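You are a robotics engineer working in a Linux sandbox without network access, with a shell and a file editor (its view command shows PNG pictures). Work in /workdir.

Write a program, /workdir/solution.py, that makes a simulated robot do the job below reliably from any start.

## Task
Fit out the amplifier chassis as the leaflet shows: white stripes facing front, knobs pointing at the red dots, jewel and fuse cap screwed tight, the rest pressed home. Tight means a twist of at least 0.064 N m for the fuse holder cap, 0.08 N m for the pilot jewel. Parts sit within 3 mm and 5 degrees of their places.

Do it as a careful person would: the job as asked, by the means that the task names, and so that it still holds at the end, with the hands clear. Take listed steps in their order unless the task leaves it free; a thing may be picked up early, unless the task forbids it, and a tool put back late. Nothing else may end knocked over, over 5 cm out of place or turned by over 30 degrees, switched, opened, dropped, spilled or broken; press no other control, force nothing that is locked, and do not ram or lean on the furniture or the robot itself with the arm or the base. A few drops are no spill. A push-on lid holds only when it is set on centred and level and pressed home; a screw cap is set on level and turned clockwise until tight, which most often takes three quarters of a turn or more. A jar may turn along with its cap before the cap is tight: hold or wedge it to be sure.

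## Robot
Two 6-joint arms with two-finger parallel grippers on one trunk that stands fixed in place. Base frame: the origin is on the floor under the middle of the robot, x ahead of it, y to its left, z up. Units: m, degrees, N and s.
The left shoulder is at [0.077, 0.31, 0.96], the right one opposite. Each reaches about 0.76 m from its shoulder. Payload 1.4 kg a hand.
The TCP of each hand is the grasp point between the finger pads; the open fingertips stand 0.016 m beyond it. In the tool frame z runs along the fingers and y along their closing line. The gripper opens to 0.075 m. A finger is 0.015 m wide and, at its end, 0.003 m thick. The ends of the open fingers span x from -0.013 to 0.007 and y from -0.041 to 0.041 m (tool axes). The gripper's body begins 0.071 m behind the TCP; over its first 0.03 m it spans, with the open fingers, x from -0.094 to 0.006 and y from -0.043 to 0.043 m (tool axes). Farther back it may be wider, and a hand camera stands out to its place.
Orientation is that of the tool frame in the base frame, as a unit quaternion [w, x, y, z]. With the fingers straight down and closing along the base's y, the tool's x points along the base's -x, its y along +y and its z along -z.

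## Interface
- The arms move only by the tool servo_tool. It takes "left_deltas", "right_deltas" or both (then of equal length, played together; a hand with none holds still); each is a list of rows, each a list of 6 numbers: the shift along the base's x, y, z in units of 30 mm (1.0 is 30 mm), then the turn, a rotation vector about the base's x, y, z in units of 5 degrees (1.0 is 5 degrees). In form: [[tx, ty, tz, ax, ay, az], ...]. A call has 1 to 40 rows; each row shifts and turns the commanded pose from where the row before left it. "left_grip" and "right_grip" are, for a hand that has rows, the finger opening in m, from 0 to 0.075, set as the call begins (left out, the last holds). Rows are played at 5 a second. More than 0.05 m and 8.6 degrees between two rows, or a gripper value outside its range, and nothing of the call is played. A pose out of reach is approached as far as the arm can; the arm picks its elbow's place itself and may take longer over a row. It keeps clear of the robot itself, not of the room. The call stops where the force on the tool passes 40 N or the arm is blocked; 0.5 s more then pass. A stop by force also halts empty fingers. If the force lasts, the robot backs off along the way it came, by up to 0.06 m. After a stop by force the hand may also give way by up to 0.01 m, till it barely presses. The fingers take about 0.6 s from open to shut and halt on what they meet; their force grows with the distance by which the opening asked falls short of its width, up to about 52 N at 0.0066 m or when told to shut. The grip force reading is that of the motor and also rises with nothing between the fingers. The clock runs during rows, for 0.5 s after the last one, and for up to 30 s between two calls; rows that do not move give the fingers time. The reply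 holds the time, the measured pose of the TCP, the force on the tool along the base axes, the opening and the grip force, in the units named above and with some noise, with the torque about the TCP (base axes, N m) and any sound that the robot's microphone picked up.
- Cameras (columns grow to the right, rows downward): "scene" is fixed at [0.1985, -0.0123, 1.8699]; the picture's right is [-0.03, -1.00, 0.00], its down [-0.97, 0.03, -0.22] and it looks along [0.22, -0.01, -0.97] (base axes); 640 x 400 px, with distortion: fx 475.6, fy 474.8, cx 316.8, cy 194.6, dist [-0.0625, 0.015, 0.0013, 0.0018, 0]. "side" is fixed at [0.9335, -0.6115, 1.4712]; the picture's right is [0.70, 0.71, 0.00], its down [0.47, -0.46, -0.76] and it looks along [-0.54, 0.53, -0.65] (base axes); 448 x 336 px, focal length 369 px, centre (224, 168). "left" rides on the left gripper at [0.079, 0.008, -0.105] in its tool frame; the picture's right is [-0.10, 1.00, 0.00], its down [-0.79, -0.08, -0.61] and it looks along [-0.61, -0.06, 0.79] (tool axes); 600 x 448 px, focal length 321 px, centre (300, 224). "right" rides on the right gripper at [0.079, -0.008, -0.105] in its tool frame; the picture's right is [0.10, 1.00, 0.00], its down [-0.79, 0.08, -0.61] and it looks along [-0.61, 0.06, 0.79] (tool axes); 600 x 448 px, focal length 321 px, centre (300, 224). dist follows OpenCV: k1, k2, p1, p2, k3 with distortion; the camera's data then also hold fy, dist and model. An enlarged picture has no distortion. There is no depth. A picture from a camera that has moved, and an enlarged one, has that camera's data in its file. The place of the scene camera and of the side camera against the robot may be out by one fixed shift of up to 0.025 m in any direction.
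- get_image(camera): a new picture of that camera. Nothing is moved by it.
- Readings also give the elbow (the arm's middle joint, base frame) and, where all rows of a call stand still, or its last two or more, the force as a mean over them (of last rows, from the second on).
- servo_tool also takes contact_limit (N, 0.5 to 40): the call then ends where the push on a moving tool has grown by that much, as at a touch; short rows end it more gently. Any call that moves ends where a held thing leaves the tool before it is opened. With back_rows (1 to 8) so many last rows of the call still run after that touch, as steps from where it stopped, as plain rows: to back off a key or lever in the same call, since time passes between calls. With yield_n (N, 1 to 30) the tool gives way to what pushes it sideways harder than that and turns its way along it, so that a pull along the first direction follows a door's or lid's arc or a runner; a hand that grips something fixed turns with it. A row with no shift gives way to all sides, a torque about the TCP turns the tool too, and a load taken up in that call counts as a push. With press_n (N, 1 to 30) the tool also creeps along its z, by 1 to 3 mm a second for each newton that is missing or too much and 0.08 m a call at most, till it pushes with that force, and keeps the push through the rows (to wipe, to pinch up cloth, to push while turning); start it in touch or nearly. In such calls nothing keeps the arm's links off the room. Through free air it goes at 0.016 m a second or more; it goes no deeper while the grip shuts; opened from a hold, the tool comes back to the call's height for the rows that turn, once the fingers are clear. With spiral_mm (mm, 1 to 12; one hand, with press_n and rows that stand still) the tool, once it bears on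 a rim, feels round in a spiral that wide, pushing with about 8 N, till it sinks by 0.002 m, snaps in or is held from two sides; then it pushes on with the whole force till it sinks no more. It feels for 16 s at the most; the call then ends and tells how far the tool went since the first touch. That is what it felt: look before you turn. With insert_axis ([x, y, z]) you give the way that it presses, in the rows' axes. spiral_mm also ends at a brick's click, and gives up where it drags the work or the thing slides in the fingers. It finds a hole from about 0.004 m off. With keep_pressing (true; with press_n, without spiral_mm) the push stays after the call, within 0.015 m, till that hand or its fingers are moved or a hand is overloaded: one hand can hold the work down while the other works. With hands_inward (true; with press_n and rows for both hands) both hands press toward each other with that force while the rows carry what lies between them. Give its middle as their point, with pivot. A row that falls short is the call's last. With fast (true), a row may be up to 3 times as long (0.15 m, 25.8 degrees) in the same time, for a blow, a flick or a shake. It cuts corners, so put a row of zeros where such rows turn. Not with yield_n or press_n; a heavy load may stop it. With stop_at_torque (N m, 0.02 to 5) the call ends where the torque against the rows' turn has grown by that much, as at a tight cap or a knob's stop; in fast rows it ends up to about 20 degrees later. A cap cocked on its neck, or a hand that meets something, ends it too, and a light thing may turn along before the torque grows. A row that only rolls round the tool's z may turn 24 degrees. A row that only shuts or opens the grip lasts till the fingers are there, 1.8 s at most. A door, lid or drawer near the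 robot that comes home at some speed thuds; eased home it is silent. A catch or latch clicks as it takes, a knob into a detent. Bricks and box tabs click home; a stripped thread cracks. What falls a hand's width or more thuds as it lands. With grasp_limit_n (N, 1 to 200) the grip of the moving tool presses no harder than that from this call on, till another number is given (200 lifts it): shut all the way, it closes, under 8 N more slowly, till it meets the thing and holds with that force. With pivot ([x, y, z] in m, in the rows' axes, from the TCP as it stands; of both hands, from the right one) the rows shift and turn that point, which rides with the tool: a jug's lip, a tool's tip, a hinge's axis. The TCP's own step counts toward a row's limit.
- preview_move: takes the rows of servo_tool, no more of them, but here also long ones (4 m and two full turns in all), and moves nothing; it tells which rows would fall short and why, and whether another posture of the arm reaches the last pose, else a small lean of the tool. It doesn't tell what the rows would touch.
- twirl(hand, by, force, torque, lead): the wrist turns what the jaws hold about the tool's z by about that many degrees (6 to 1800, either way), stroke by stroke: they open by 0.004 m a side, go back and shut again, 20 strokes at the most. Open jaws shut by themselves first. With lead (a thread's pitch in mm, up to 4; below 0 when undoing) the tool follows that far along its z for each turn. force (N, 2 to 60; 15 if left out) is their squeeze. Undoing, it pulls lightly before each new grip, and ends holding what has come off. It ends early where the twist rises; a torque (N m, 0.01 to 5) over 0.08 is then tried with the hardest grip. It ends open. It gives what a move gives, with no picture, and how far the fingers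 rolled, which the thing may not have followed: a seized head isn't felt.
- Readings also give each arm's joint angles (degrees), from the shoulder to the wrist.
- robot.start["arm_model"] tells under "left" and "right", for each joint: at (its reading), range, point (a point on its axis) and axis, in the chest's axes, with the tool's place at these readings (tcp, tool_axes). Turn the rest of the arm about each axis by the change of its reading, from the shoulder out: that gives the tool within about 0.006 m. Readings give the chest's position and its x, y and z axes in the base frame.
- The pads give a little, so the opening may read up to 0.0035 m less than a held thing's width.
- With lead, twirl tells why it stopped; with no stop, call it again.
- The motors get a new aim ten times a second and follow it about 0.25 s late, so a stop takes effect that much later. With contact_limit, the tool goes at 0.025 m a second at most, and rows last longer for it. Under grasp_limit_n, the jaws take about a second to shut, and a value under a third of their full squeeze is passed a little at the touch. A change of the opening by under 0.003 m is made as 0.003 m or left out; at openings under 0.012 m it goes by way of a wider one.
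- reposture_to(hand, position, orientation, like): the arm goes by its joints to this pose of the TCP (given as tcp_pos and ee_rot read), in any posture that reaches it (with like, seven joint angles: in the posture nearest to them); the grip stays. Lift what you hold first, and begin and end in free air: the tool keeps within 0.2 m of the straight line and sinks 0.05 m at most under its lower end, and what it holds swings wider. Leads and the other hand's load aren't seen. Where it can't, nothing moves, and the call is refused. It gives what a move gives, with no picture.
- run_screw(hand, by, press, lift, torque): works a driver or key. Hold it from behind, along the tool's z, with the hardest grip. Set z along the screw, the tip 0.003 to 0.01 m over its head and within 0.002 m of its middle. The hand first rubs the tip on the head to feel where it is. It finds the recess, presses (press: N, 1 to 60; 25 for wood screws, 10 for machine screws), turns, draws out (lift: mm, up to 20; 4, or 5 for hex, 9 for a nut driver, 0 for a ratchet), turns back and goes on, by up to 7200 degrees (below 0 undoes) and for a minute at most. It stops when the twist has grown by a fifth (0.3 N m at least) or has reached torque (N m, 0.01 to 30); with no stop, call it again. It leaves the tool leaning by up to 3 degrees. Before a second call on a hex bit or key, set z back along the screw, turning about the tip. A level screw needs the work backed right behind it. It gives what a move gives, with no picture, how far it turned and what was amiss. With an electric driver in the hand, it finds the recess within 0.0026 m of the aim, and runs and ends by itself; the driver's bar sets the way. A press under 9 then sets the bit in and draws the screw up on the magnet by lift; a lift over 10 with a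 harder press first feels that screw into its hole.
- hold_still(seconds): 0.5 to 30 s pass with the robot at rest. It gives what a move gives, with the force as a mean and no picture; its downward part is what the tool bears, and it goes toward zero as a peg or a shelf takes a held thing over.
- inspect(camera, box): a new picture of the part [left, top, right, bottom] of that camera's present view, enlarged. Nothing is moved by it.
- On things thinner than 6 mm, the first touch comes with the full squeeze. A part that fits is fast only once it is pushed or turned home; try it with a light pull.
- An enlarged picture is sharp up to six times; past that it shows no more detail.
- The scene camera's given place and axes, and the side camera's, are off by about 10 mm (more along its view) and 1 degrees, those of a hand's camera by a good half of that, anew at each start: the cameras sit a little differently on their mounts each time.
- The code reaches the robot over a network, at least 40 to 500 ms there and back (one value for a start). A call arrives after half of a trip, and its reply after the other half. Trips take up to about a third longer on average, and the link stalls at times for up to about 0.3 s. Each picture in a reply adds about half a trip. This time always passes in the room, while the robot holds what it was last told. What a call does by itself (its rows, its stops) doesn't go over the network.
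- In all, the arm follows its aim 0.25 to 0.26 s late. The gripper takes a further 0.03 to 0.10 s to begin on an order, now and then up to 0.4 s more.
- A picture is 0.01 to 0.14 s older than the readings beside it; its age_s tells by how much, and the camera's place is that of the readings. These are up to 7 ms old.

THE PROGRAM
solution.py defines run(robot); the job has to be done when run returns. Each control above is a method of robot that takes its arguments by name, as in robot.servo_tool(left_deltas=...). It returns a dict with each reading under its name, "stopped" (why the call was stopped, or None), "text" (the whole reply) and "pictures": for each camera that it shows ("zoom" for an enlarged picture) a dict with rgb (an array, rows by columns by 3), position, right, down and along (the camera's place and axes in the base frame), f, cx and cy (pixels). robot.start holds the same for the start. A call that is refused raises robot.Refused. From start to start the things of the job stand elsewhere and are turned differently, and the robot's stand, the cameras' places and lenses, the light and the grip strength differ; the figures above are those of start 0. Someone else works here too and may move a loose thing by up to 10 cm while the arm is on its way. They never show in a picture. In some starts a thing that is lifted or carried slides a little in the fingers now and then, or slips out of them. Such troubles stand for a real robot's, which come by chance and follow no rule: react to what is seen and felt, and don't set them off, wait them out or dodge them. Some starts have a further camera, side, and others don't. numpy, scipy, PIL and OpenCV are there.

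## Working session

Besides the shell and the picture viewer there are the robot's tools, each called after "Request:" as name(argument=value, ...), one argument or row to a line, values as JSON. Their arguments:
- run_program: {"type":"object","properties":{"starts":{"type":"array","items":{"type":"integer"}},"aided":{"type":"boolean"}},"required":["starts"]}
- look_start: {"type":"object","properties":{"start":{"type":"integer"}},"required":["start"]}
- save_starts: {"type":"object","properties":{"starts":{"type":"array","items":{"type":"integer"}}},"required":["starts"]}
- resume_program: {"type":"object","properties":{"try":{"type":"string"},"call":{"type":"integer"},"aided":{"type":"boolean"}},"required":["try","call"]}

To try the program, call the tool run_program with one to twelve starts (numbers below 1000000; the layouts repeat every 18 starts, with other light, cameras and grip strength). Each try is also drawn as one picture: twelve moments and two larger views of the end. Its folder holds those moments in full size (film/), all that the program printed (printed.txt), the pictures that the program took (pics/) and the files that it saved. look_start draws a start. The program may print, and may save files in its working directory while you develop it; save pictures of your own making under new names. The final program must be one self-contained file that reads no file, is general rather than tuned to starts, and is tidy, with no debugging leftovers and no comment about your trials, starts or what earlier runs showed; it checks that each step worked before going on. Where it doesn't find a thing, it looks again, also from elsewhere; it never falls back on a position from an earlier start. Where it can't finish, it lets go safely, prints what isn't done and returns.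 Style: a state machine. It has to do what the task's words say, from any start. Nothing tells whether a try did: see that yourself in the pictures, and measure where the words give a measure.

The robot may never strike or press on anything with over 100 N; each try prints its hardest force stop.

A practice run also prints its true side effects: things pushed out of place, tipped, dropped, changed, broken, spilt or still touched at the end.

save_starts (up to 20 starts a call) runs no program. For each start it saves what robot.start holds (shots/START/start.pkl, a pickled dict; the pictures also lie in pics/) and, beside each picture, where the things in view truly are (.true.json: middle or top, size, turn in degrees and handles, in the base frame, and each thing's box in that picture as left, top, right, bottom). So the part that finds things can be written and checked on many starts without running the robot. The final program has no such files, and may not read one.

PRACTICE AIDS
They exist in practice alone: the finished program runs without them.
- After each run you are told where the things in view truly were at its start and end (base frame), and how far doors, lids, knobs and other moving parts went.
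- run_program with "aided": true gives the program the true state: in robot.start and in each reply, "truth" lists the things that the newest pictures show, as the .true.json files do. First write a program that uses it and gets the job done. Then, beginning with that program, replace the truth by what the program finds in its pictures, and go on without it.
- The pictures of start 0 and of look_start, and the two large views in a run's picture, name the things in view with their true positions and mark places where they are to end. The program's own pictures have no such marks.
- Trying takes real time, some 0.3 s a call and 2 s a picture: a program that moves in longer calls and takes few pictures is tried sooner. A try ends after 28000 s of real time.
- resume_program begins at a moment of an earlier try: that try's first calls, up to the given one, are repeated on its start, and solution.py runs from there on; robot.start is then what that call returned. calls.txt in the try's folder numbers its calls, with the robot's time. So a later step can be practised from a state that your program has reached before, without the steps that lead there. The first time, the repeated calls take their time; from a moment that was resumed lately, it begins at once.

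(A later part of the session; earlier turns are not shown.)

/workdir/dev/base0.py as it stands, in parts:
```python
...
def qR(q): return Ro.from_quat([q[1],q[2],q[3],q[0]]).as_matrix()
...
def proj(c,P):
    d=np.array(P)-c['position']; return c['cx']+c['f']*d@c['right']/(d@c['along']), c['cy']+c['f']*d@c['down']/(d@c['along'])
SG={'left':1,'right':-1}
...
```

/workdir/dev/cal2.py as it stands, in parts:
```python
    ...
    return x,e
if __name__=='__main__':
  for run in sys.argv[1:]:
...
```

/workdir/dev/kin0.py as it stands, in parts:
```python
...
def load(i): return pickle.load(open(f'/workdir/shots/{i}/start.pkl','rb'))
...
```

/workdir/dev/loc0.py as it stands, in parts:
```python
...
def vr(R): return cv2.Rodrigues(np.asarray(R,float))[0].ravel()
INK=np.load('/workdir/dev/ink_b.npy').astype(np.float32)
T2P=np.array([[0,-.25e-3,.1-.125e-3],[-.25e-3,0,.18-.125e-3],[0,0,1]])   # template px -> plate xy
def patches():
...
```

```bash
cd /workdir; rm -rf runs/002_start0; mkdir -p src; cat > src/00_head.py <<'E'
"""Fit out the amplifier chassis in the order of the leaflet.

All poses are 4 x 4 matrices in the frame of the chassis: origin in the middle of its top plate,
x to the back, y to the left, z up. The lettering on the plate ties every camera, and through the
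hand cameras both arms, to that frame. Lengths are in metres and angles in radians.
"""
import base64
import zlib
from dataclasses import dataclass, field

import cv2
import numpy as np
from scipy.optimize import least_squares

MM = 1e-3
DEG = np.pi / 180
UP = np.array([0.0, 0.0, 1.0])
SIDES = {"left": 1, "right": -1}


class Trouble(Exception):
    """A step did not work out; the state machine looks again and goes on from what it sees."""


def trace(*args):  #DEV
    pass  #DEV


# ---------------------------------------------------------------------------------------------
# Rigid motions
# ---------------------------------------------------------------------------------------------

def unit(v):
    return v / np.maximum(np.linalg.norm(v, axis=-1, keepdims=True), 1e-12)


def wrap(angle):
    return (angle + np.pi) % (2 * np.pi) - np.pi


def rotation(vector):
    return cv2.Rodrigues(np.array(vector, float))[0]


def rotation_vector(matrix):
    skew = np.array([matrix[2, 1] - matrix[1, 2], matrix[0, 2] - matrix[2, 0], matrix[1, 0] - matrix[0, 1]]) / 2
    sine = np.linalg.norm(skew)
    return skew * np.arctan2(sine, (np.trace(matrix[:3, :3]) - 1) / 2) / max(sine, 1e-12)


def frame(axes=np.eye(3), origin=(0, 0, 0)):
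    """Pose(s) from axes (as columns) and origin."""
    axes, origin = np.asarray(axes, float), np.asarray(origin, float)
    pose = np.zeros(np.broadcast_shapes(axes.shape[:-2], origin.shape[:-1]) + (4, 4))
    pose[..., :3, :3], pose[..., :3, 3], pose[..., 3, 3] = axes, origin, 1
    return pose


def turn(axis, angle):
    """Pose(s) of a turn about the axis with that index."""
    angle = np.asarray(angle, float)
    pose = np.tile(np.eye(4), angle.shape + (1, 1))
    i, j = (axis + 1) % 3, (axis + 2) % 3
    pose[..., i, i] = pose[..., j, j] = np.cos(angle)
    pose[..., j, i], pose[..., i, j] = np.sin(angle), -np.sin(angle)
    return pose


def shift(x=0.0, y=0.0, z=0.0):
    return frame(origin=np.stack(np.broadcast_arrays(x, y, z), -1))


def nudge(six):
    """Pose from a shift and a rotation vector."""
    return frame(rotation(six[3:]), six[:3])


def invert(pose):
    axes = np.swapaxes(pose[..., :3, :3], -1, -2)
    return frame(axes, -(axes @ pose[..., :3, 3:])[..., 0])


def carry(pose, points):
    """Points given in the frame of the pose(s), in the outer frame."""
    points = np.asarray(points, float)
    moved = points @ np.swapaxes(pose[..., :3, :3], -1, -2)
    return moved + (pose[..., :3, 3] if points.ndim == 1 else pose[..., None, :3, 3])


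def gap(start, end):
    """Shift and rotation vector, both in the outer axes, that lead from one pose to another."""
    return np.r_[end[:3, 3] - start[:3, 3], rotation_vector(end[:3, :3] @ start[:3, :3].T)]


def advance(pose, six):
    """The pose after a shift and a turn about its own origin, both in the outer axes."""
    return frame(rotation(six[3:]) @ pose[:3, :3], pose[:3, 3] + six[:3])


def heading(pose):
    return np.arctan2(pose[..., 1, 0], pose[..., 0, 0])


E
cat > src/10_kin.py <<'E'
# ---------------------------------------------------------------------------------------------
# Kinematics of one arm, from the point where its first axis is level with the shoulder
# ---------------------------------------------------------------------------------------------

SHOULDER, UPPER_ARM, WRIST, PALM, TCP_OFFSET = 0.02, 0.264, 0.074, 0.1663, 0.044
FOREARM, FOREARM_CRANK = np.hypot(0.245, 0.06), np.arctan2(0.06, 0.245)
# Joints: swivel, shoulder, elbow (0 = stretched), wrist pitch, wrist yaw, roll.
JOINT_LOW = np.array([-110, -40, 0, -88, -88, -118]) * DEG
JOINT_HIGH = np.array([110, 118, 161, 88, 88, 118]) * DEG


def link_frames(q):
    """Frames of the six links and of the tool for joint angles q."""
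    swivel = turn(2, q[..., 0])
    upper = swivel @ shift(x=SHOULDER) @ turn(1, q[..., 1])
    fore = upper @ shift(z=UPPER_ARM) @ turn(1, q[..., 2])
    pitch = fore @ shift(z=FOREARM) @ turn(1, q[..., 3] + FOREARM_CRANK)
    yaw = pitch @ shift(z=WRIST) @ turn(0, -q[..., 4])
    roll = yaw @ turn(2, q[..., 5])
    return swivel, upper, fore, pitch, yaw, roll, roll @ shift(TCP_OFFSET, 0, PALM)


def forward(q):
    return link_frames(q)[-1]


def inverse(tool):
    """Joint angles (elbow up) for tool poses; the elbow angle is below 0 where they are too far."""
    x, z = tool[..., :3, 0], tool[..., :3, 2]
    centre = tool[..., :3, 3] - PALM * z - TCP_OFFSET * x
    swivel = np.arctan2(centre[..., 1], centre[..., 0])
    out = np.stack([np.cos(swivel), np.sin(swivel), 0 * swivel], -1)
    dip = np.arctan2(-z[..., 2], (z * out).sum(-1))
    yaw = np.arcsin(np.clip(out[..., 0] * z[..., 1] - out[..., 1] * z[..., 0], -1, 1))
    reach = np.hypot(centre[..., 0], centre[..., 1]) - WRIST * np.cos(dip) - SHOULDER
    height = centre[..., 2] + WRIST * np.sin(dip)
    cosine = (reach ** 2 + height ** 2 - UPPER_ARM ** 2 - FOREARM ** 2) / (2 * UPPER_ARM * FOREARM)
    elbow = np.where(cosine > 1, 1 - cosine, np.arccos(np.clip(cosine, -1, 1)))
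    shoulder = np.arctan2(reach, height) - np.arctan2(FOREARM * np.sin(elbow), UPPER_ARM + FOREARM * np.cos(elbow))
    pitch = wrap(dip + np.pi / 2 - shoulder - elbow - FOREARM_CRANK)
    level = -out * np.sin(dip)[..., None] - UP * np.cos(dip)[..., None]
    roll = np.arctan2((np.cross(level, x) * z).sum(-1), (level * x).sum(-1))
    return np.stack([swivel, shoulder, elbow, pitch, yaw, roll], -1)


def joint_room(q):
    """The least angle between the joints and their limits; a nearly stretched elbow counts as one."""
    room = np.minimum(q - JOINT_LOW, JOINT_HIGH - q)
    room[..., 2] = np.minimum((q[..., 2] - 8 * DEG) / 2, room[..., 2])
    room[..., 4] -= 8 * DEG
    return room.min(-1)


def gravity_torques(q):
    """Rough torque of the links' weight on each joint, in N m."""
    links = link_frames(q)
    weights = [(1, 13.0, (0, 0, 0.13)), (2, 10.0, (0, 0, 0.125)), (3, 4.4, (0, 0, 0.037)),
               (4, 4.0, (0, 0, 0.02)), (5, 6.4, (0.004, 0, 0.07))]
    axes = [links[0][..., :3, 2], *[link[..., :3, 1] for link in links[1:4]], -links[4][..., :3, 0], links[5][..., :3, 2]]
    torques = np.zeros(q.shape)
    for link, weight, centre in weights:
        at = carry(links[link], centre)
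        for joint in range(1, link + 1):
            lever = at - links[joint][..., :3, 3]
            torques[..., joint] += weight * (lever[..., 0] * axes[joint][..., 1] - lever[..., 1] * axes[joint][..., 0])
    return torques


class ArmModel:
    """How the true arm differs from its readings, fitted to sightings of the chassis.

    The 30 numbers: the arm's base, the joints' zeros, the camera's mount, the joints' give under
    the arm's weight and their play under it.
    """
    MEAN = np.r_[np.zeros(18), np.array([0, .07, 0, .3, .25, 0, 0, 0, 0, .04, .07, .14]) * DEG]
    SPREAD = np.r_[.04, .04, .03, np.array([1.2, 1.2, 2.5, 1.2, 1, 1, 1.5, 2, 2]) * DEG, .003, .003, .005,
                   np.array([.5, .5, .5, .001, .03, .05, .15, .2, .001, .001, .001, .001, .03, .04, .05]) * DEG]
    BACKLASH = np.array([.095, 0, 0, 0, .03, .02]) * DEG

    def __init__(self, base, mount):
        self.nominal_base, self.nominal_mount = base, mount
        self.values = self.MEAN.copy()
        self.sightings = []

    @property
    def base(self):
        return self.nominal_base @ nudge(self.values[:6])

    @property
    def mount(self):
        return self.nominal_mount @ nudge(self.values[12:18])

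    def joint_error(self, torques):
        return self.values[6:12] + self.values[18:24] * torques + self.values[24:] * np.tanh(torques / .05)

    def tool(self, q, lag=0.0):
        """True tool pose at the motor angles q, the links lagging by `lag` within their backlash."""
        return self.base @ forward(q - lag + self.joint_error(gravity_torques(q)))

    def motor_angles(self, tool, exact=True):
        q = inverse(invert(self.base) @ tool)
        return q - (self.joint_error(gravity_torques(q)) if exact else self.values[6:12])

    def learn(self, q, lag, camera, covariance):
        """Takes in a true pose of the hand camera, with its covariance in the camera's own axes."""
        noise = np.diag(np.r_[[.3 * MM] * 3, [.05 * DEG] * 3] ** 2)
        weight = np.linalg.cholesky(np.linalg.inv(covariance + noise)).T
        self.sightings.append((q - lag, gravity_torques(q), invert(camera), weight))
        angles, torques, seen, weights = map(np.array, zip(*self.sightings[:16], *self.sightings[16:][-50:]))

        def misfit(scaled):
            self.values = self.MEAN + scaled * self.SPREAD
            off = seen @ self.base @ forward(angles + self.joint_error(torques)) @ self.mount
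            six = np.c_[off[:, :3, 3], (off[:, [2, 0, 1], [1, 2, 0]] - off[:, [1, 2, 0], [2, 0, 1]]) / 2]
            errors = (weights @ six[..., None]).ravel()
            return np.r_[errors / (1 + (errors / 3) ** 2) ** .25, scaled]

        misfit(least_squares(misfit, (self.values - self.MEAN) / self.SPREAD, max_nfev=12, ftol=1e-3).x)


E
cat > src/20_view.py <<'E'
# ---------------------------------------------------------------------------------------------
# Pictures, and where they were taken from
# ---------------------------------------------------------------------------------------------

@dataclass
class View:
    """A pinhole picture. The pose's axes are the picture's right, its down and its line of sight."""
    rgb: np.ndarray
    focal: float
    centre: np.ndarray
    pose: np.ndarray

    @classmethod
    def of(cls, picture):
        axes = np.array([picture["right"], picture["down"], picture["along"]], float).T
        left, _, right = np.linalg.svd(axes)
        return cls(picture["rgb"], picture["f"], np.array([picture["cx"], picture["cy"]]) - .5,
                   frame(left @ right, picture["position"]))

    def at(self, pose):
        return View(self.rgb, self.focal, self.centre, pose)

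    @property
    def size(self):
        return np.array(self.rgb.shape[1::-1])

    @property
    def eye(self):
        return self.pose[:3, 3]

    @property
    def matrix(self):
        """The 3 x 4 projection matrix."""
        lens = np.array([[self.focal, 0, self.centre[0]], [0, self.focal, self.centre[1]], [0, 0, 1]])
        return lens @ invert(self.pose)[:3]

    def depth(self, points):
        return (np.asarray(points) - self.eye) @ self.pose[:3, 2]

    def project(self, points):
        local = (np.asarray(points) - self.eye) @ self.pose[:3, :3]
        return local[..., :2] / np.maximum(local[..., 2:], 1e-3) * self.focal + self.centre

    def shows(self, pixels, border=0):
        return ((pixels >= border) & (pixels <= self.size - 1 - border)).all(-1)

    def on_level(self, pixels, height):
        """Where the rays through these pixels meet the level plane at that height."""
        flat = (np.asarray(pixels, float) - self.centre) / self.focal
        rays = flat @ self.pose[:3, :2].T + self.pose[:3, 2]
        return self.eye + rays * (height - self.eye[2]) / rays[..., 2:]

    def homography(self, other):
        """Maps this view's pixels to those of another one that is taken from the same place."""
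        return other.matrix[:, :3] @ np.linalg.inv(self.matrix[:, :3])


def top_view(eye, height, low, high, resolution):
    """An empty view from `eye` that maps a level rectangle to scale, x up and y to the left."""
    pose = frame([[0, -1, 0], [-1, 0, 0], [0, 0, -1]], eye)
    size = np.ceil((np.array(high) - low)[::-1] * resolution).astype(int)
    centre = (np.array(high) - eye[:2])[::-1] * resolution
    return View(np.zeros((size[1], size[0], 3), np.uint8), resolution * (eye[2] - height), centre, pose)


def stitch(target, tiles):
    """Fills a view from others that are taken from the same place; what none shows stays black."""
    for tile in tiles:
        mapping, size = target.homography(tile), tuple(target.size)
        picture = cv2.warpPerspective(tile.rgb, mapping, size, flags=cv2.WARP_INVERSE_MAP | cv2.INTER_CUBIC,
                                      borderMode=cv2.BORDER_REPLICATE)
        shown = cv2.warpPerspective(np.ones(tile.rgb.shape[:2], np.uint8), mapping, size,
                                    flags=cv2.WARP_INVERSE_MAP | cv2.INTER_NEAREST) > 0
        target.rgb[shown] = np.maximum(picture[shown], 1)
    return target


# The lettering and the dial dots on the top plate: one bit a pixel, 4 pixels a millimetre.
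LETTERING = """
@@LETTERING@@
"""


class Lettering:
    """Finds where a picture was taken from by the lettering on the chassis."""
    TO_PLATE = np.array([[0, -.25 * MM, 99.875 * MM], [-.25 * MM, 0, 179.875 * MM], [0, 0, 0], [0, 0, 1]])
    DOT = 28

    def __init__(self):
        bits = np.frombuffer(zlib.decompress(base64.b64decode(LETTERING)), np.uint8)
        ink = np.unpackbits(bits).reshape(800, 1440)
        self.ink = ink.astype(np.float32)
        self.patches = []
        for x, y, w, h, _ in cv2.connectedComponentsWithStats(cv2.dilate(ink, np.ones((3, 13), np.uint8)))[2][1:]:
            if w < 40:
                self.patches.append((x + (w - self.DOT) // 2, y + (h - self.DOT) // 2, self.DOT, self.DOT))
            else:
                count = round(w / 55)
                self.patches += [(x + i * w // count, y - 4, w // count, h + 8) for i in range(count)]
        self.points = np.array([self.TO_PLATE[:3] @ [x + w / 2 - .5, y + h / 2 - .5, 1] for x, y, w, h in self.patches])

    def guesses(self, view, span, rolls, scales):
        """Poses near the view's own at which the lettering as a whole lines up, the best first."""
        shrink = min(1.0, 600 * view.depth((-.03, 0, 0)) / view.focal)
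        grey = cv2.resize(view.rgb[..., 1], None, fx=shrink, fy=shrink, interpolation=cv2.INTER_AREA).astype(np.float32)
        paper = cv2.morphologyEx(grey, cv2.MORPH_CLOSE, np.ones((4, 4), np.uint8))
        ground = cv2.erode(paper, np.ones((7, 7), np.uint8))
        marks = np.minimum((paper - grey) / (paper + 30), .25) * (ground > .7 * paper) * (ground > 60)
        marks = cv2.GaussianBlur(marks, (0, 0), 1.5)
        marks -= cv2.GaussianBlur(marks, (0, 0), 6)
        focal, soft = view.focal * shrink, cv2.GaussianBlur(self.ink, (0, 0), 3)
        rim, found = int(span * focal), []
        canvas = np.array([[shrink, 0, rim + (shrink - 1) / 2], [0, shrink, rim + (shrink - 1) / 2], [0, 0, 1]])
        for roll in rolls:
            for scale in scales:
                pose = shift(*(scale - 1) * view.eye) @ turn(2, roll) @ view.pose
                model = cv2.warpPerspective(soft, canvas @ view.at(pose).matrix @ self.TO_PLATE,
                                            (grey.shape[1] + 2 * rim, grey.shape[0] + 2 * rim))
                model = cv2.GaussianBlur(model, (0, 0), 1.2)
                score = cv2.matchTemplate(model, marks, cv2.TM_CCORR) / np.sqrt((model ** 2).sum() + 1e-6)
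                for _ in range(3):
                    _, best, _, (u, v) = cv2.minMaxLoc(score)
                    cv2.circle(score, (u, v), 6, 0, -1)
                    middle = view.at(pose).project((-.03, 0, 0))
                    rays = unit(np.c_[(middle + np.array([[0, 0], [rim - u, rim - v]]) / shrink - view.centre) / view.focal, [1, 1]])
                    found.append((best, pose @ frame(rotation(np.cross(rays[1], rays[0])))))
        return [pose for _, pose in sorted(found, key=lambda item: -item[0])]

    def match(self, view, grey, radius, least):
        """Points of the plate and their pixels, sought within `radius` quarter millimetres."""
        mapping = view.matrix @ self.TO_PLATE
        points, pixels = [], []
        for point, (x, y, w, h) in zip(self.points, self.patches):
            corners = np.array([[x, y, 1], [x + w, y, 1], [x, y + h, 1], [x + w, y + h, 1]]) @ mapping.T
            if corners[:, 2].min() < .02 or (w == self.DOT and radius > 16):
                continue
            corners = corners[:, :2] / corners[:, 2:]
            if not view.shows(corners).all():
                continue
            steps = np.array([(corners[1] - corners[0]) / w, (corners[2] - corners[0]) / h])
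            blur = np.maximum(.8 * np.sqrt(np.diag(np.linalg.inv(steps @ steps.T))), .8)
            if blur.max() > (6 if w == self.DOT else 9):
                continue
            model = cv2.GaussianBlur(self.ink[y - 16:y + h + 16, x - 16:x + w + 16], (0, 0), blur[0], sigmaY=blur[1])
            window = cv2.warpPerspective(grey, mapping @ [[1, 0, x - radius], [0, 1, y - radius], [0, 0, 1.0]],
                                         (w + 2 * radius, h + 2 * radius), flags=cv2.WARP_INVERSE_MAP | cv2.INTER_CUBIC,
                                         borderMode=cv2.BORDER_REPLICATE)
            score = cv2.matchTemplate(window, -model[16:-16, 16:-16], cv2.TM_CCOEFF_NORMED)
            _, best, _, (u, v) = cv2.minMaxLoc(score)
            if best > least and 0 < u < 2 * radius and 0 < v < 2 * radius:
                off = np.array([u + peak_offset(score[v, u - 1:u + 2]), v + peak_offset(score[v - 1:v + 2, u])]) - radius
                points.append(point)
                pixels.append(view.project(point + self.TO_PLATE[:3, :2] @ off))
        return np.array(points), np.array(pixels)

    def refine(self, view, spread, wide=True):
        """The view's true pose, its covariance in the camera's axes and the number of marks seen.

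        `spread` tells how far the view's own pose may be off, as a distance and an angle.
        """
        grey = view.rgb[..., 1].astype(np.float32)
        spread, six = np.repeat(spread, 3), np.zeros(6)
        rounds = [(36, 3, .5), (20, 2, .6), (10, .7, .7), (6, .4, .8)]
        for radius, tolerance, least in rounds[0 if wide else 1:]:
            points, pixels = self.match(view.at(view.pose @ nudge(six)), grey, radius, least)
            if len(points) < 4:
                return None

            def misfit(six):
                errors = (view.at(view.pose @ nudge(six)).project(points) - pixels).ravel() / tolerance
                return np.r_[np.sign(errors) * np.sqrt(np.log1p(errors ** 2)), six / spread]

            fit = least_squares(misfit, six, x_scale=[.2, .2, .2, 1, 1, 1], max_nfev=25, ftol=1e-4)
            six = fit.x
        agreeing = int((np.abs(fit.fun[:-6]).reshape(-1, 2).max(1) < 1.2).sum())
        if agreeing < max(4, .7 * len(points)):
            return None
        return view.pose @ nudge(six), np.linalg.inv(fit.jac.T @ fit.jac), agreeing

    def locate(self, view, span, rolls, scales, spread):
        """As refine, for a view whose pose may be off by the angle `span`."""
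        for pose in self.guesses(view, span, rolls, scales)[:10]:
            found = self.refine(view.at(pose), spread)
            if found and found[2] >= 24:
                return found
        return None


def peak_offset(three):
    """Where the parabola through three scores peaks, from the middle one."""
    return .5 * (three[0] - three[2]) / min(three[0] - 2 * three[1] + three[2], -1e-9)


E
cat > dev/build.py <<'E'
"""build.py [main.py] : concatenates src/ (+ dev logging unless 'final') into solution.py and dev/sol.py"""
import sys,glob,base64,zlib,textwrap,re,numpy as np
def source():
    s=''.join(open(f).read() for f in sorted(glob.glob('/workdir/src/*.py')))
    ink=np.load('/workdir/dev/ink_b.npy')>.45
    b=base64.b64encode(zlib.compress(np.packbits(ink).tobytes(),9)).decode()
    s=s.replace('@@LETTERING@@','\n'.join(textwrap.wrap(b,116)))
    for m in set(re.findall(r'@@(\w+)@@',s)): s=s.replace(f'@@{m}@@',open(f'/workdir/dev/{m}.txt').read().strip())
    return s
if __name__=='__main__':
    s=source(); open('/workdir/dev/sol.py','w').write(s)
    if sys.argv[1:]==['final']:
        s=''.join(l for l in s.splitlines(True) if '#DEV' not in l)
        s=re.sub(r'\n{4,}','\n\n\n',s); open('/workdir/solution.py','w').write(s.rstrip()+'\n')
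    elif sys.argv[1:]:
        for f in sys.argv[1:]: s+='\n'+open('/workdir/dev/'+f).read()
        open('/workdir/solution.py','w').write(s)
    print(len(s.splitlines()),'lines')
E
python3 dev/build.py; cat > /tmp/a.py <<'E'
import sys; sys.path.insert(0,'/workdir/dev')
from sol import *
import pickle,time
np.set_printoptions(precision=3,suppress=True,linewidth=170)
from base0 import qR
q=np.random.uniform(JOINT_LOW*.8,JOINT_HIGH*.8,(1000,6)); q[:,1]=np.random.uniform(0,1,1000); q[:,2]=np.random.uniform(.2,1.6,1000);print(np.percentile(np.abs(inverse(forward(q))-q).max(1),[50,90,99]))
L=Lettering(); print(len(L.patches),len(LETTERING))
st,log=pickle.load(open('/workdir/runs/004_start4/log.pkl','rb'))
W=shift(.588,.05,.798)
for h,s in SIDES.items():
    T=frame(qR(st[h+'_ee_rot']),st[h+'_tcp_pos']); B=shift(.06,.3*s,.96)
    print(inverse(invert(B)@T)/DEG,st[h+'_joint angles'],gravity_torques(inverse(invert(B)@T)))
    M=ArmModel(invert(W)@B,invert(T)@View.of(st['pictures'][h]).pose); lag=np.zeros(6); qp=inverse(invert(B)@T);t0=time.time();E=[]
    for n,k,r,_ in log:
        if n=='get_image' and k['camera']==h:
            v=View.of(r['pictures'][h]); q=inverse(invert(B)@v.pose@invert(M.nominal_mount)); lag=np.clip(lag+q-qp,-M.BACKLASH,M.BACKLASH); qp=q
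            v=v.at(M.tool(q,lag)@M.mount)
            f=L.refine(v,(.02,.1)) if M.sightings else L.locate(v,.25,np.radians([-4,0,4]),[.93,1,1.07],(.02,.1))
            if f and f[2]>12:
                E.append(gap(v.pose@invert(M.mount),f[0]@invert(M.mount))*[1e3,1e3,1e3,57,57,57]); M.learn(q,lag,*f[:2])
            else: print('miss',end=' ')
    E=np.array(E); print(len(E),time.time()-t0,np.linalg.norm(E[:,:3],axis=1).round(1),np.sqrt((E[12:]**2).mean(0)))
    print(((M.values-M.MEAN)/M.SPREAD).round(1))
E
python3 /tmp/a.py
```

```text
453 lines
[0. 0. 0.]
64 4403
[29.9609  4.514  84.1757 76.8938  0.6804 29.8502] [-30.0, 4.5, 0.0, 97.9, 77.0, 90.7, -29.9] [ 0.      5.6246  4.9764 -0.0055 -0.019  -0.0004]
miss miss miss 42 4.461668014526367 [10.8  1.4  3.7  0.6  0.2  0.6  0.6  0.8  0.6  0.6  0.1  0.8  0.4  0.2  0.2  0.6  0.3  0.2  0.6  1.   0.6  0.5  0.2  0.   0.7  0.3  0.5  0.8  0.2  0.7  0.7
  1.   0.6  0.9  0.4  0.6  0.5  0.7  0.4  0.3  0.6  0.7] [0.2248 0.3821 0.3588 0.0432 0.0544 0.0566]
[-0.  -0.  -0.   0.1 -0.5  0.   0.  -0.1  0.  -0.6 -0.1  0.8  0.   0.2 -1.7  0.7  0.9  0.9  0.  -0.8  0.2 -0.3  1.4 -0.   0.  -0.   0.  -0.   0.  -0.2]
[-36.4654   4.5511  83.8555  77.3566  -0.6456 -36.3535] [-36.5, 4.5, 0.0, 97.6, 77.3, 90.6, -36.4] [ 0.      5.6263  4.9727 -0.0085  0.0211  0.0004]
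miss miss miss 42 3.845716953277588 [12.8  2.7  3.3  0.5  0.5  0.2  0.6  0.6  0.6  0.   0.2  0.3  0.4  0.2  0.1  0.7  0.5  0.2  0.2  1.2  0.3  1.8  0.7  1.6  0.8  0.4  0.5  0.9  0.3  0.4  0.7
  0.7  0.5  0.4  0.4  0.2  0.2  0.7  0.5  0.6  0.2  0.5] [0.4229 0.4505 0.2838 0.0491 0.0439 0.0639]
[ 0.1 -0.   0.  -0.2 -0.6 -0.2 -0.1  0.3  0.1 -0.3  1.4 -1.9  0.1  0.4 -1.4 -0.1  0.9  0.1  0.  -1.1 -0.  -0.4  1.  -0.  -0.   0.   0.  -0.   0.3 -0.5]
```

```bash
cd /workdir; cat > src/50_robot.py <<'E'
# ---------------------------------------------------------------------------------------------
# The robot: cameras and arms in the frame of the chassis
# ---------------------------------------------------------------------------------------------

class Camera:
    """Takes enlarged pictures of places. `place` turns the pose as read into the true one."""

    def __init__(self, robot, name, place):
        picture = robot.start["pictures"][name]
        self.robot, self.name, self.place = robot, name, place
        self.whole, self.distortion = View.of(picture), picture.get("dist", (0, 0))[:2]

    def outline(self):
        """The camera's whole view from where it is now, without a new picture."""
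        return self.whole.at(self.place(None))

    def raw_pixels(self, points):
        view = self.outline()
        flat = np.clip((view.project(points) - view.centre) / view.focal, -1.5, 1.5)
        square = (flat ** 2).sum(-1, keepdims=True)
        return view.centre + view.focal * flat * (1 + self.distortion[0] * square + self.distortion[1] * square ** 2)

    def take(self, middle, zoom):
        half = self.whole.size / zoom / 2
        middle = np.clip(middle, half, self.whole.size - half)
        box = [round(float(edge), 2) for edge in (*(middle - half), *(middle + half))]
        view = View.of(self.robot.inspect(camera=self.name, box=box)["pictures"]["zoom"])
        return view.at(self.place(view.pose))

    def shoot(self, points, most=6.0):
        """One picture of these points, as large as it can be."""
        pixels = np.clip(self.raw_pixels(points), 0, self.whole.size)
        low, high = pixels.min(0), pixels.max(0)
        return self.take((low + high) / 2, np.clip((self.whole.size / (high - low + 6)).min(), 1.05, most))

    def map(self, height, low, high, resolution):
        """A top view of a level rectangle, pieced together from as many pictures as it takes."""
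        view = self.outline()
        grid = np.stack(np.meshgrid(*np.linspace(low, high, 40).T, height), -1).reshape(-1, 3)
        zoom = np.clip(resolution * np.median(view.depth(grid)) / view.focal, 1.05, 6)
        pixels = self.raw_pixels(grid)
        pixels, step = pixels[view.shows(pixels)], .9 * view.size / zoom
        tiles = []
        if len(pixels):
            count = np.ceil((np.ptp(pixels, axis=0) + 1) / step)
            corner = (pixels.min(0) + pixels.max(0) - count * step) / 2
            tiles = [self.take(corner + (cell + .5) * step, zoom) for cell in np.unique((pixels - corner) // step, axis=0)]
        return stitch(top_view(tiles[0].eye if tiles else view.eye, height, low, high, resolution), tiles)


class FixedCamera(Camera):
    """A camera in the room."""

    def __init__(self, robot, name, base):
        super().__init__(robot, name, lambda _: self.pose)
        self.pose = base @ self.whole.pose


class Arm:
    """One arm with its gripper and its camera, moved and read in true poses."""
    ROW = np.array([.03] * 3 + [5 * DEG] * 3)
    OPEN = .075

    def __init__(self, robot, side, base):
        self.robot, self.side = robot, side
        self.origin = shift(.06, .3 * SIDES[side], .96)
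        self.camera = Camera(robot, side, self.camera_pose)
        self.q, self.lag, self.opening = None, np.zeros(6), self.OPEN
        self.aim = self.read(robot.start)
        self.model = ArmModel(base @ self.origin, invert(self.aim) @ self.camera.whole.pose)

    def read(self, reply):
        w, *axis = reply[self.side + "_ee_rot"]
        angle = 2 * np.arctan2(np.linalg.norm(axis), w)
        reading = frame(rotation(unit(np.array(axis)) * angle), reply[self.side + "_tcp_pos"])
        self.width, self.force = reply[self.side + "_grip_width"], np.array(reply[self.side + "_ft_force"])
        self.track(reading)
        return reading

    def track(self, reading):
        q = inverse(invert(self.origin) @ reading)
        if self.q is not None:
            self.lag = np.clip(self.lag + q - self.q, -ArmModel.BACKLASH, ArmModel.BACKLASH)
        self.q, self.reading = q, reading

    def camera_pose(self, read):
        if read is not None:
            self.track(read @ invert(self.model.nominal_mount))
        return self.tool @ self.model.mount

    @property
    def tool(self):
        return self.model.tool(self.q, self.lag)

    def call(self, control, **arguments):
        reply = getattr(self.robot, control)(**arguments)
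        reading = self.read(reply)
        if reply["stopped"] or control != "servo_tool" or "press_n" in arguments:
            self.aim = reading
        return reply

    def play(self, steps, grip=None, **options):
        """Plays steps of the aim, given in the robot's axes; tells why they were cut short, if so."""
        if grip is not None:
            self.opening = options[self.side + "_grip"] = float(np.clip(grip, 0, self.OPEN))
        for first in range(0, len(steps), 40):
            rows = np.array(steps[first:first + 40])
            for row in rows:
                self.aim = advance(self.aim, row)
            self.reply = self.call("servo_tool", **{self.side + "_deltas": (rows / self.ROW).tolist()}, **options)
            if self.reply["stopped"]:
                return self.reply["stopped"]
        return None

    def steps_through(self, angles, start=None):
        """Steps of the aim through these motor angles."""
        aims = [self.aim if start is None else start, *(self.origin @ forward(np.asarray(angles)))]
        steps = []
        for before, after in zip(aims, aims[1:]):
            step = gap(before, after)
            count = int(max(np.linalg.norm(step[:3]) / .048, np.linalg.norm(step[3:]) / (8.4 * DEG))) + 1
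            steps += [step / count] * count
        return steps

    def follow(self, waypoints, pace=1.0, **options):
        """Moves through motor angles along straight lines between them, easing in and out."""
        angles = np.array([self.q, *waypoints])
        fine = np.concatenate([np.linspace(a, b, 12, endpoint=False) for a, b in zip(angles, angles[1:])] + [angles[-1:]])
        tools = forward(fine)
        lengths = [max(np.linalg.norm(step[:3]) / .036, np.linalg.norm(step[3:]) / (7 * DEG), 1e-6)
                   for step in map(gap, tools, tools[1:])]
        along = np.r_[0, np.cumsum(lengths)]
        speeds = np.ones(int(along[-1] / pace) + 2)
        speeds[[0, -1]] = .5
        stations = np.cumsum(speeds) / speeds.sum() * along[-1]
        rows = np.stack([np.interp(stations, along, joint) for joint in fine.T], -1)
        return self.play(self.steps_through(rows), **options)

    def grip(self, opening, rows=1, **options):
        return self.play([np.zeros(6)] * rows, opening, **options)

    def sight(self, lettering, view, spread=(.004, .015), wide=False):
        """Corrects the arm's model by the lettering in a picture that its camera has just taken."""
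        found = lettering.refine(view, spread, wide)
        if found and found[2] >= 10:
            self.model.learn(self.q, self.lag, *found[:2])
        return found


E
cat > dev/log.py <<'E'
import pickle, time, os
np.set_printoptions(precision=4,suppress=True,linewidth=170)
_T=open('trace.txt','w')
def trace(*a):
    print(*a,file=_T,flush=True)
class Logged:
    def __init__(s,r): s._r=r; s.start=r.start; s.Refused=r.Refused; s.n=0; s.t=0; s.truth=None
    def __getattr__(s,name):
        def f(**k):
            r=getattr(s._r,name)(**k); s.n+=1; s.t=r.get('t',s.t); s.truth=r.get('truth',s.truth); return r
        return f
def keep(name,obj):
    def enc(o):
        if isinstance(o,View): return dict(png=cv2.imencode('.png',o.rgb)[1],focal=o.focal,centre=o.centre,pose=o.pose)
        if isinstance(o,dict): return {k:enc(v) for k,v in o.items()}
        if isinstance(o,(list,tuple)): return [enc(v) for v in o]
        return o
    pickle.dump(enc(obj),open(name+'.pkl','wb'))
E
cat > dev/m_survey.py <<'E'
def aimed(yaw,pitch,roll=0): return turn(2,yaw)@turn(1,np.pi-pitch)@turn(2,roll)
def register(cam,L):
    v=cam.map(0,(-.17,-.36),(.17,.36),1200)
    f=L.locate(v,.2,np.radians(np.arange(-12,13,3)),[1],(.03,.03))
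    if not f: return None
    cam.pose=f[0]@invert(v.pose)@cam.pose
    for res in (2400,):
        v=cam.map(0,(-.1,-.17),(.05,.17),res); f=L.refine(v,(.05,.05),False)
        cam.pose=f[0]@invert(v.pose)@cam.pose
    trace(cam.name,f[2],np.sqrt(np.diag(f[1])))
    return v
def run(robot):
    robot=Logged(robot); base=shift(-.59,-.05,-.8); L=Lettering()
    arms=[Arm(robot,s,base) for s in SIDES]
    for a in arms: a.follow([np.radians([85*SIDES[a.side],-5,75,60,0,0])])
    out={}
    for n in('scene','side'):
        if n not in robot.start['pictures']: continue
        cam=FixedCamera(robot,n,base); v=register(cam,L)
        if v is None: print(n,'not registered'); continue
        B=cam.pose@invert(cam.whole.pose); o=B[:2,3]
        out[n]=dict(plate=v,base=B,table=cam.map(-.046,o+(.27,-.64),o+(.80,.68),1600))
    out['truth']=robot.truth
    keep('survey',out)
E
python3 dev/build.py log.py m_survey.py
```

```text
646 lines
```

Request:
run_program(
  starts=[0,11],
  aided=true,
)

```text
start 0: the program ran to its end; ended at 12 s after 49 calls; force stops 0; side effects: none; picture: runs/006_start0/film.png
truly, at the start (base frame, m): mains fuse middle [0.463, -0.195, 0.761], turned -90.0 degrees; rectifier tube middle [0.415, 0.473, 0.758], turned -171.0 degrees; power tube middle [0.681, 0.33, 0.755], turned -14.0 degrees; power tube middle [0.503, 0.31, 0.791], turned -90.0 degrees; preamp tube middle [0.413, 0.415, 0.779], turned -90.0 degrees; preamp tube middle [0.339, 0.452, 0.75], turned 62.0 degrees; preamp tube middle [0.636, 0.457, 0.75], turned 100.0 degrees; tube shield middle [0.597, -0.23, 0.77], turned -65.0 degrees; tube shield middle [0.695, -0.286, 0.754], turned 127.0 degrees; tube shield middle [0.472, -0.409, 0.754],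 turned 22.0 degrees; can capacitor middle [0.503, 0.4, 0.786], turned -90.0 degrees; pilot bulb middle [0.463, -0.275, 0.76], turned -90.0 degrees; fuse holder cap middle [0.388, -0.233, 0.766], turned 76.0 degrees; pilot jewel middle [0.403, -0.3, 0.772], turned -90.0 degrees; pointer knob middle [0.525, -0.195, 0.765], turned -90.0 degrees; pointer knob middle [0.525, -0.255, 0.765], turned -90.0 degrees
truly, at the end (base frame, m): rectifier tube middle [0.415, 0.473, 0.758], turned -171.0 degrees; power tube middle [0.681, 0.33, 0.755], turned -14.0 degrees; power tube middle [0.503, 0.31, 0.791], turned -90.0 degrees; preamp tube middle [0.413, 0.415, 0.779], turned -90.0 degrees; preamp tube middle [0.339, 0.452, 0.75], turned 62.0 degrees; preamp tube middle [0.636, 0.457, 0.75], turned 100.0 degrees; tube shield middle [0.597, -0.23, 0.77], turned -65.0 degrees; tube shield middle [0.695, -0.286, 0.754], turned 127.0 degrees; tube shield middle [0.472, -0.409, 0.754], turned 22.0 degrees; can capacitor middle [0.503, 0.4, 0.786], turned -90.0 degrees; pilot bulb middle [0.463, -0.275, 0.76], turned -90.0 degrees; fuse holder cap middle [0.388, -0.233, 0.766], turned 76.0 degrees; pilot jewel middle [0.403, -0.3, 0.772], turned -90.0 degrees; pointer knob middle [0.525, -0.195, 0.765], turned -90.0 degrees; pointer knob middle [0.525, -0.255, 0.765], turned -90.0 degrees; pointer knob middle [0.525, -0.315, 0.765], turned -90.0 degrees

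start 11: the program ran to its end; ended at 18 s after 58 calls; force stops 0; side effects: none; picture: runs/006_start11/film.png
truly, at the start (base frame, m): mains fuse middle [0.463, -0.295, 0.761], turned -90.0 degrees; rectifier tube middle [0.583, 0.3, 0.801], turned -90.0 degrees; power tube middle [0.671, 0.213, 0.755], turned 180.0 degrees; power tube middle [0.503, 0.21, 0.791], turned -90.0 degrees; preamp tube middle [0.537, 0.376, 0.75], turned -135.0 degrees; preamp tube middle [0.468, 0.388, 0.75], turned 76.0 degrees; preamp tube middle [0.383, 0.364, 0.75], turned 100.0 degrees; tube shield middle [0.665, -0.357, 0.754], turned -138.0 degrees; tube shield middle [0.657, -0.308, 0.753], turned -86.0 degrees; tube shield middle [0.327, -0.424, 0.761], turned -142.0 degrees; can capacitor middle [0.503, 0.3, 0.786], turned -90.0 degrees; pilot bulb middle [0.463, -0.375, 0.76], turned -90.0 degrees; fuse holder cap middle [0.403, -0.315, 0.766], turned -90.0 degrees; pilot jewel middle [0.389, -0.385, 0.767], turned -115.0 degrees; pointer knob middle [0.525, -0.295, 0.765], turned -90.0 degrees; pointer knob middle [0.525, -0.355, 0.765], turned -90.0 degrees
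truly, at the end (base frame, m): rectifier tube middle [0.583, 0.3, 0.801], turned -90.0 degrees; power tube middle [0.671, 0.213, 0.755], turned 180.0 degrees; power tube middle [0.503, 0.21, 0.791], turned -90.0 degrees; preamp tube middle [0.537, 0.376, 0.75], turned -135.0 degrees; preamp tube middle [0.468, 0.388, 0.75], turned 76.0 degrees; preamp tube middle [0.383, 0.364, 0.75], turned 100.0 degrees; tube shield middle [0.665, -0.357, 0.754], turned -138.0 degrees; tube shield middle [0.657, -0.308, 0.753], turned -86.0 degrees; tube shield middle [0.327, -0.424, 0.761], turned -142.0 degrees; can capacitor middle [0.503, 0.3, 0.786], turned -90.0 degrees; fuse holder cap middle [0.403, -0.315, 0.766], turned -90.0 degrees; pilot jewel middle [0.389, -0.385, 0.767], turned -115.0 degrees; pointer knob middle [0.525, -0.295, 0.765], turned -90.0 degrees; pointer knob middle [0.525, -0.355, 0.765], turned -90.0 degrees; pointer knob middle [0.521, -0.398, 0.765], turned 73.0 degrees
```

```bash
cd /workdir && ls && ls dev src runs && wc -l src/* dev/*.py
```

```text
dev
pics
runs
shots
solution.py
src
start0
dev:
004_start0.loc
004_start4.loc
base0.py
build.py
cal0.py
cal1.py
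cal2.py
ink_a.npy
ink_b.npy
kin0.py
loc0.py
log.py
m_survey.py
mont.py
ortho0.py
ortho_a.npy
ortho_b.npy
sol.py
tmpl0.py
tmpl1.py
v
warp.npy

runs:
003_start0
004_start0
004_start4
005_start0
006_start0
006_start11

src:
00_head.py
10_kin.py
20_view.py
50_robot.py
  103 src/00_head.py
  120 src/10_kin.py
  193 src/20_view.py
  149 src/50_robot.py
   51 dev/base0.py
   18 dev/build.py
   46 dev/cal0.py
   27 dev/cal1.py
   42 dev/cal2.py
   22 dev/kin0.py
   84 dev/loc0.py
   18 dev/log.py
   24 dev/m_survey.py
   16 dev/mont.py
   19 dev/ortho0.py
  602 dev/sol.py
   46 dev/tmpl0.py
   13 dev/tmpl1.py
 1593 total
```

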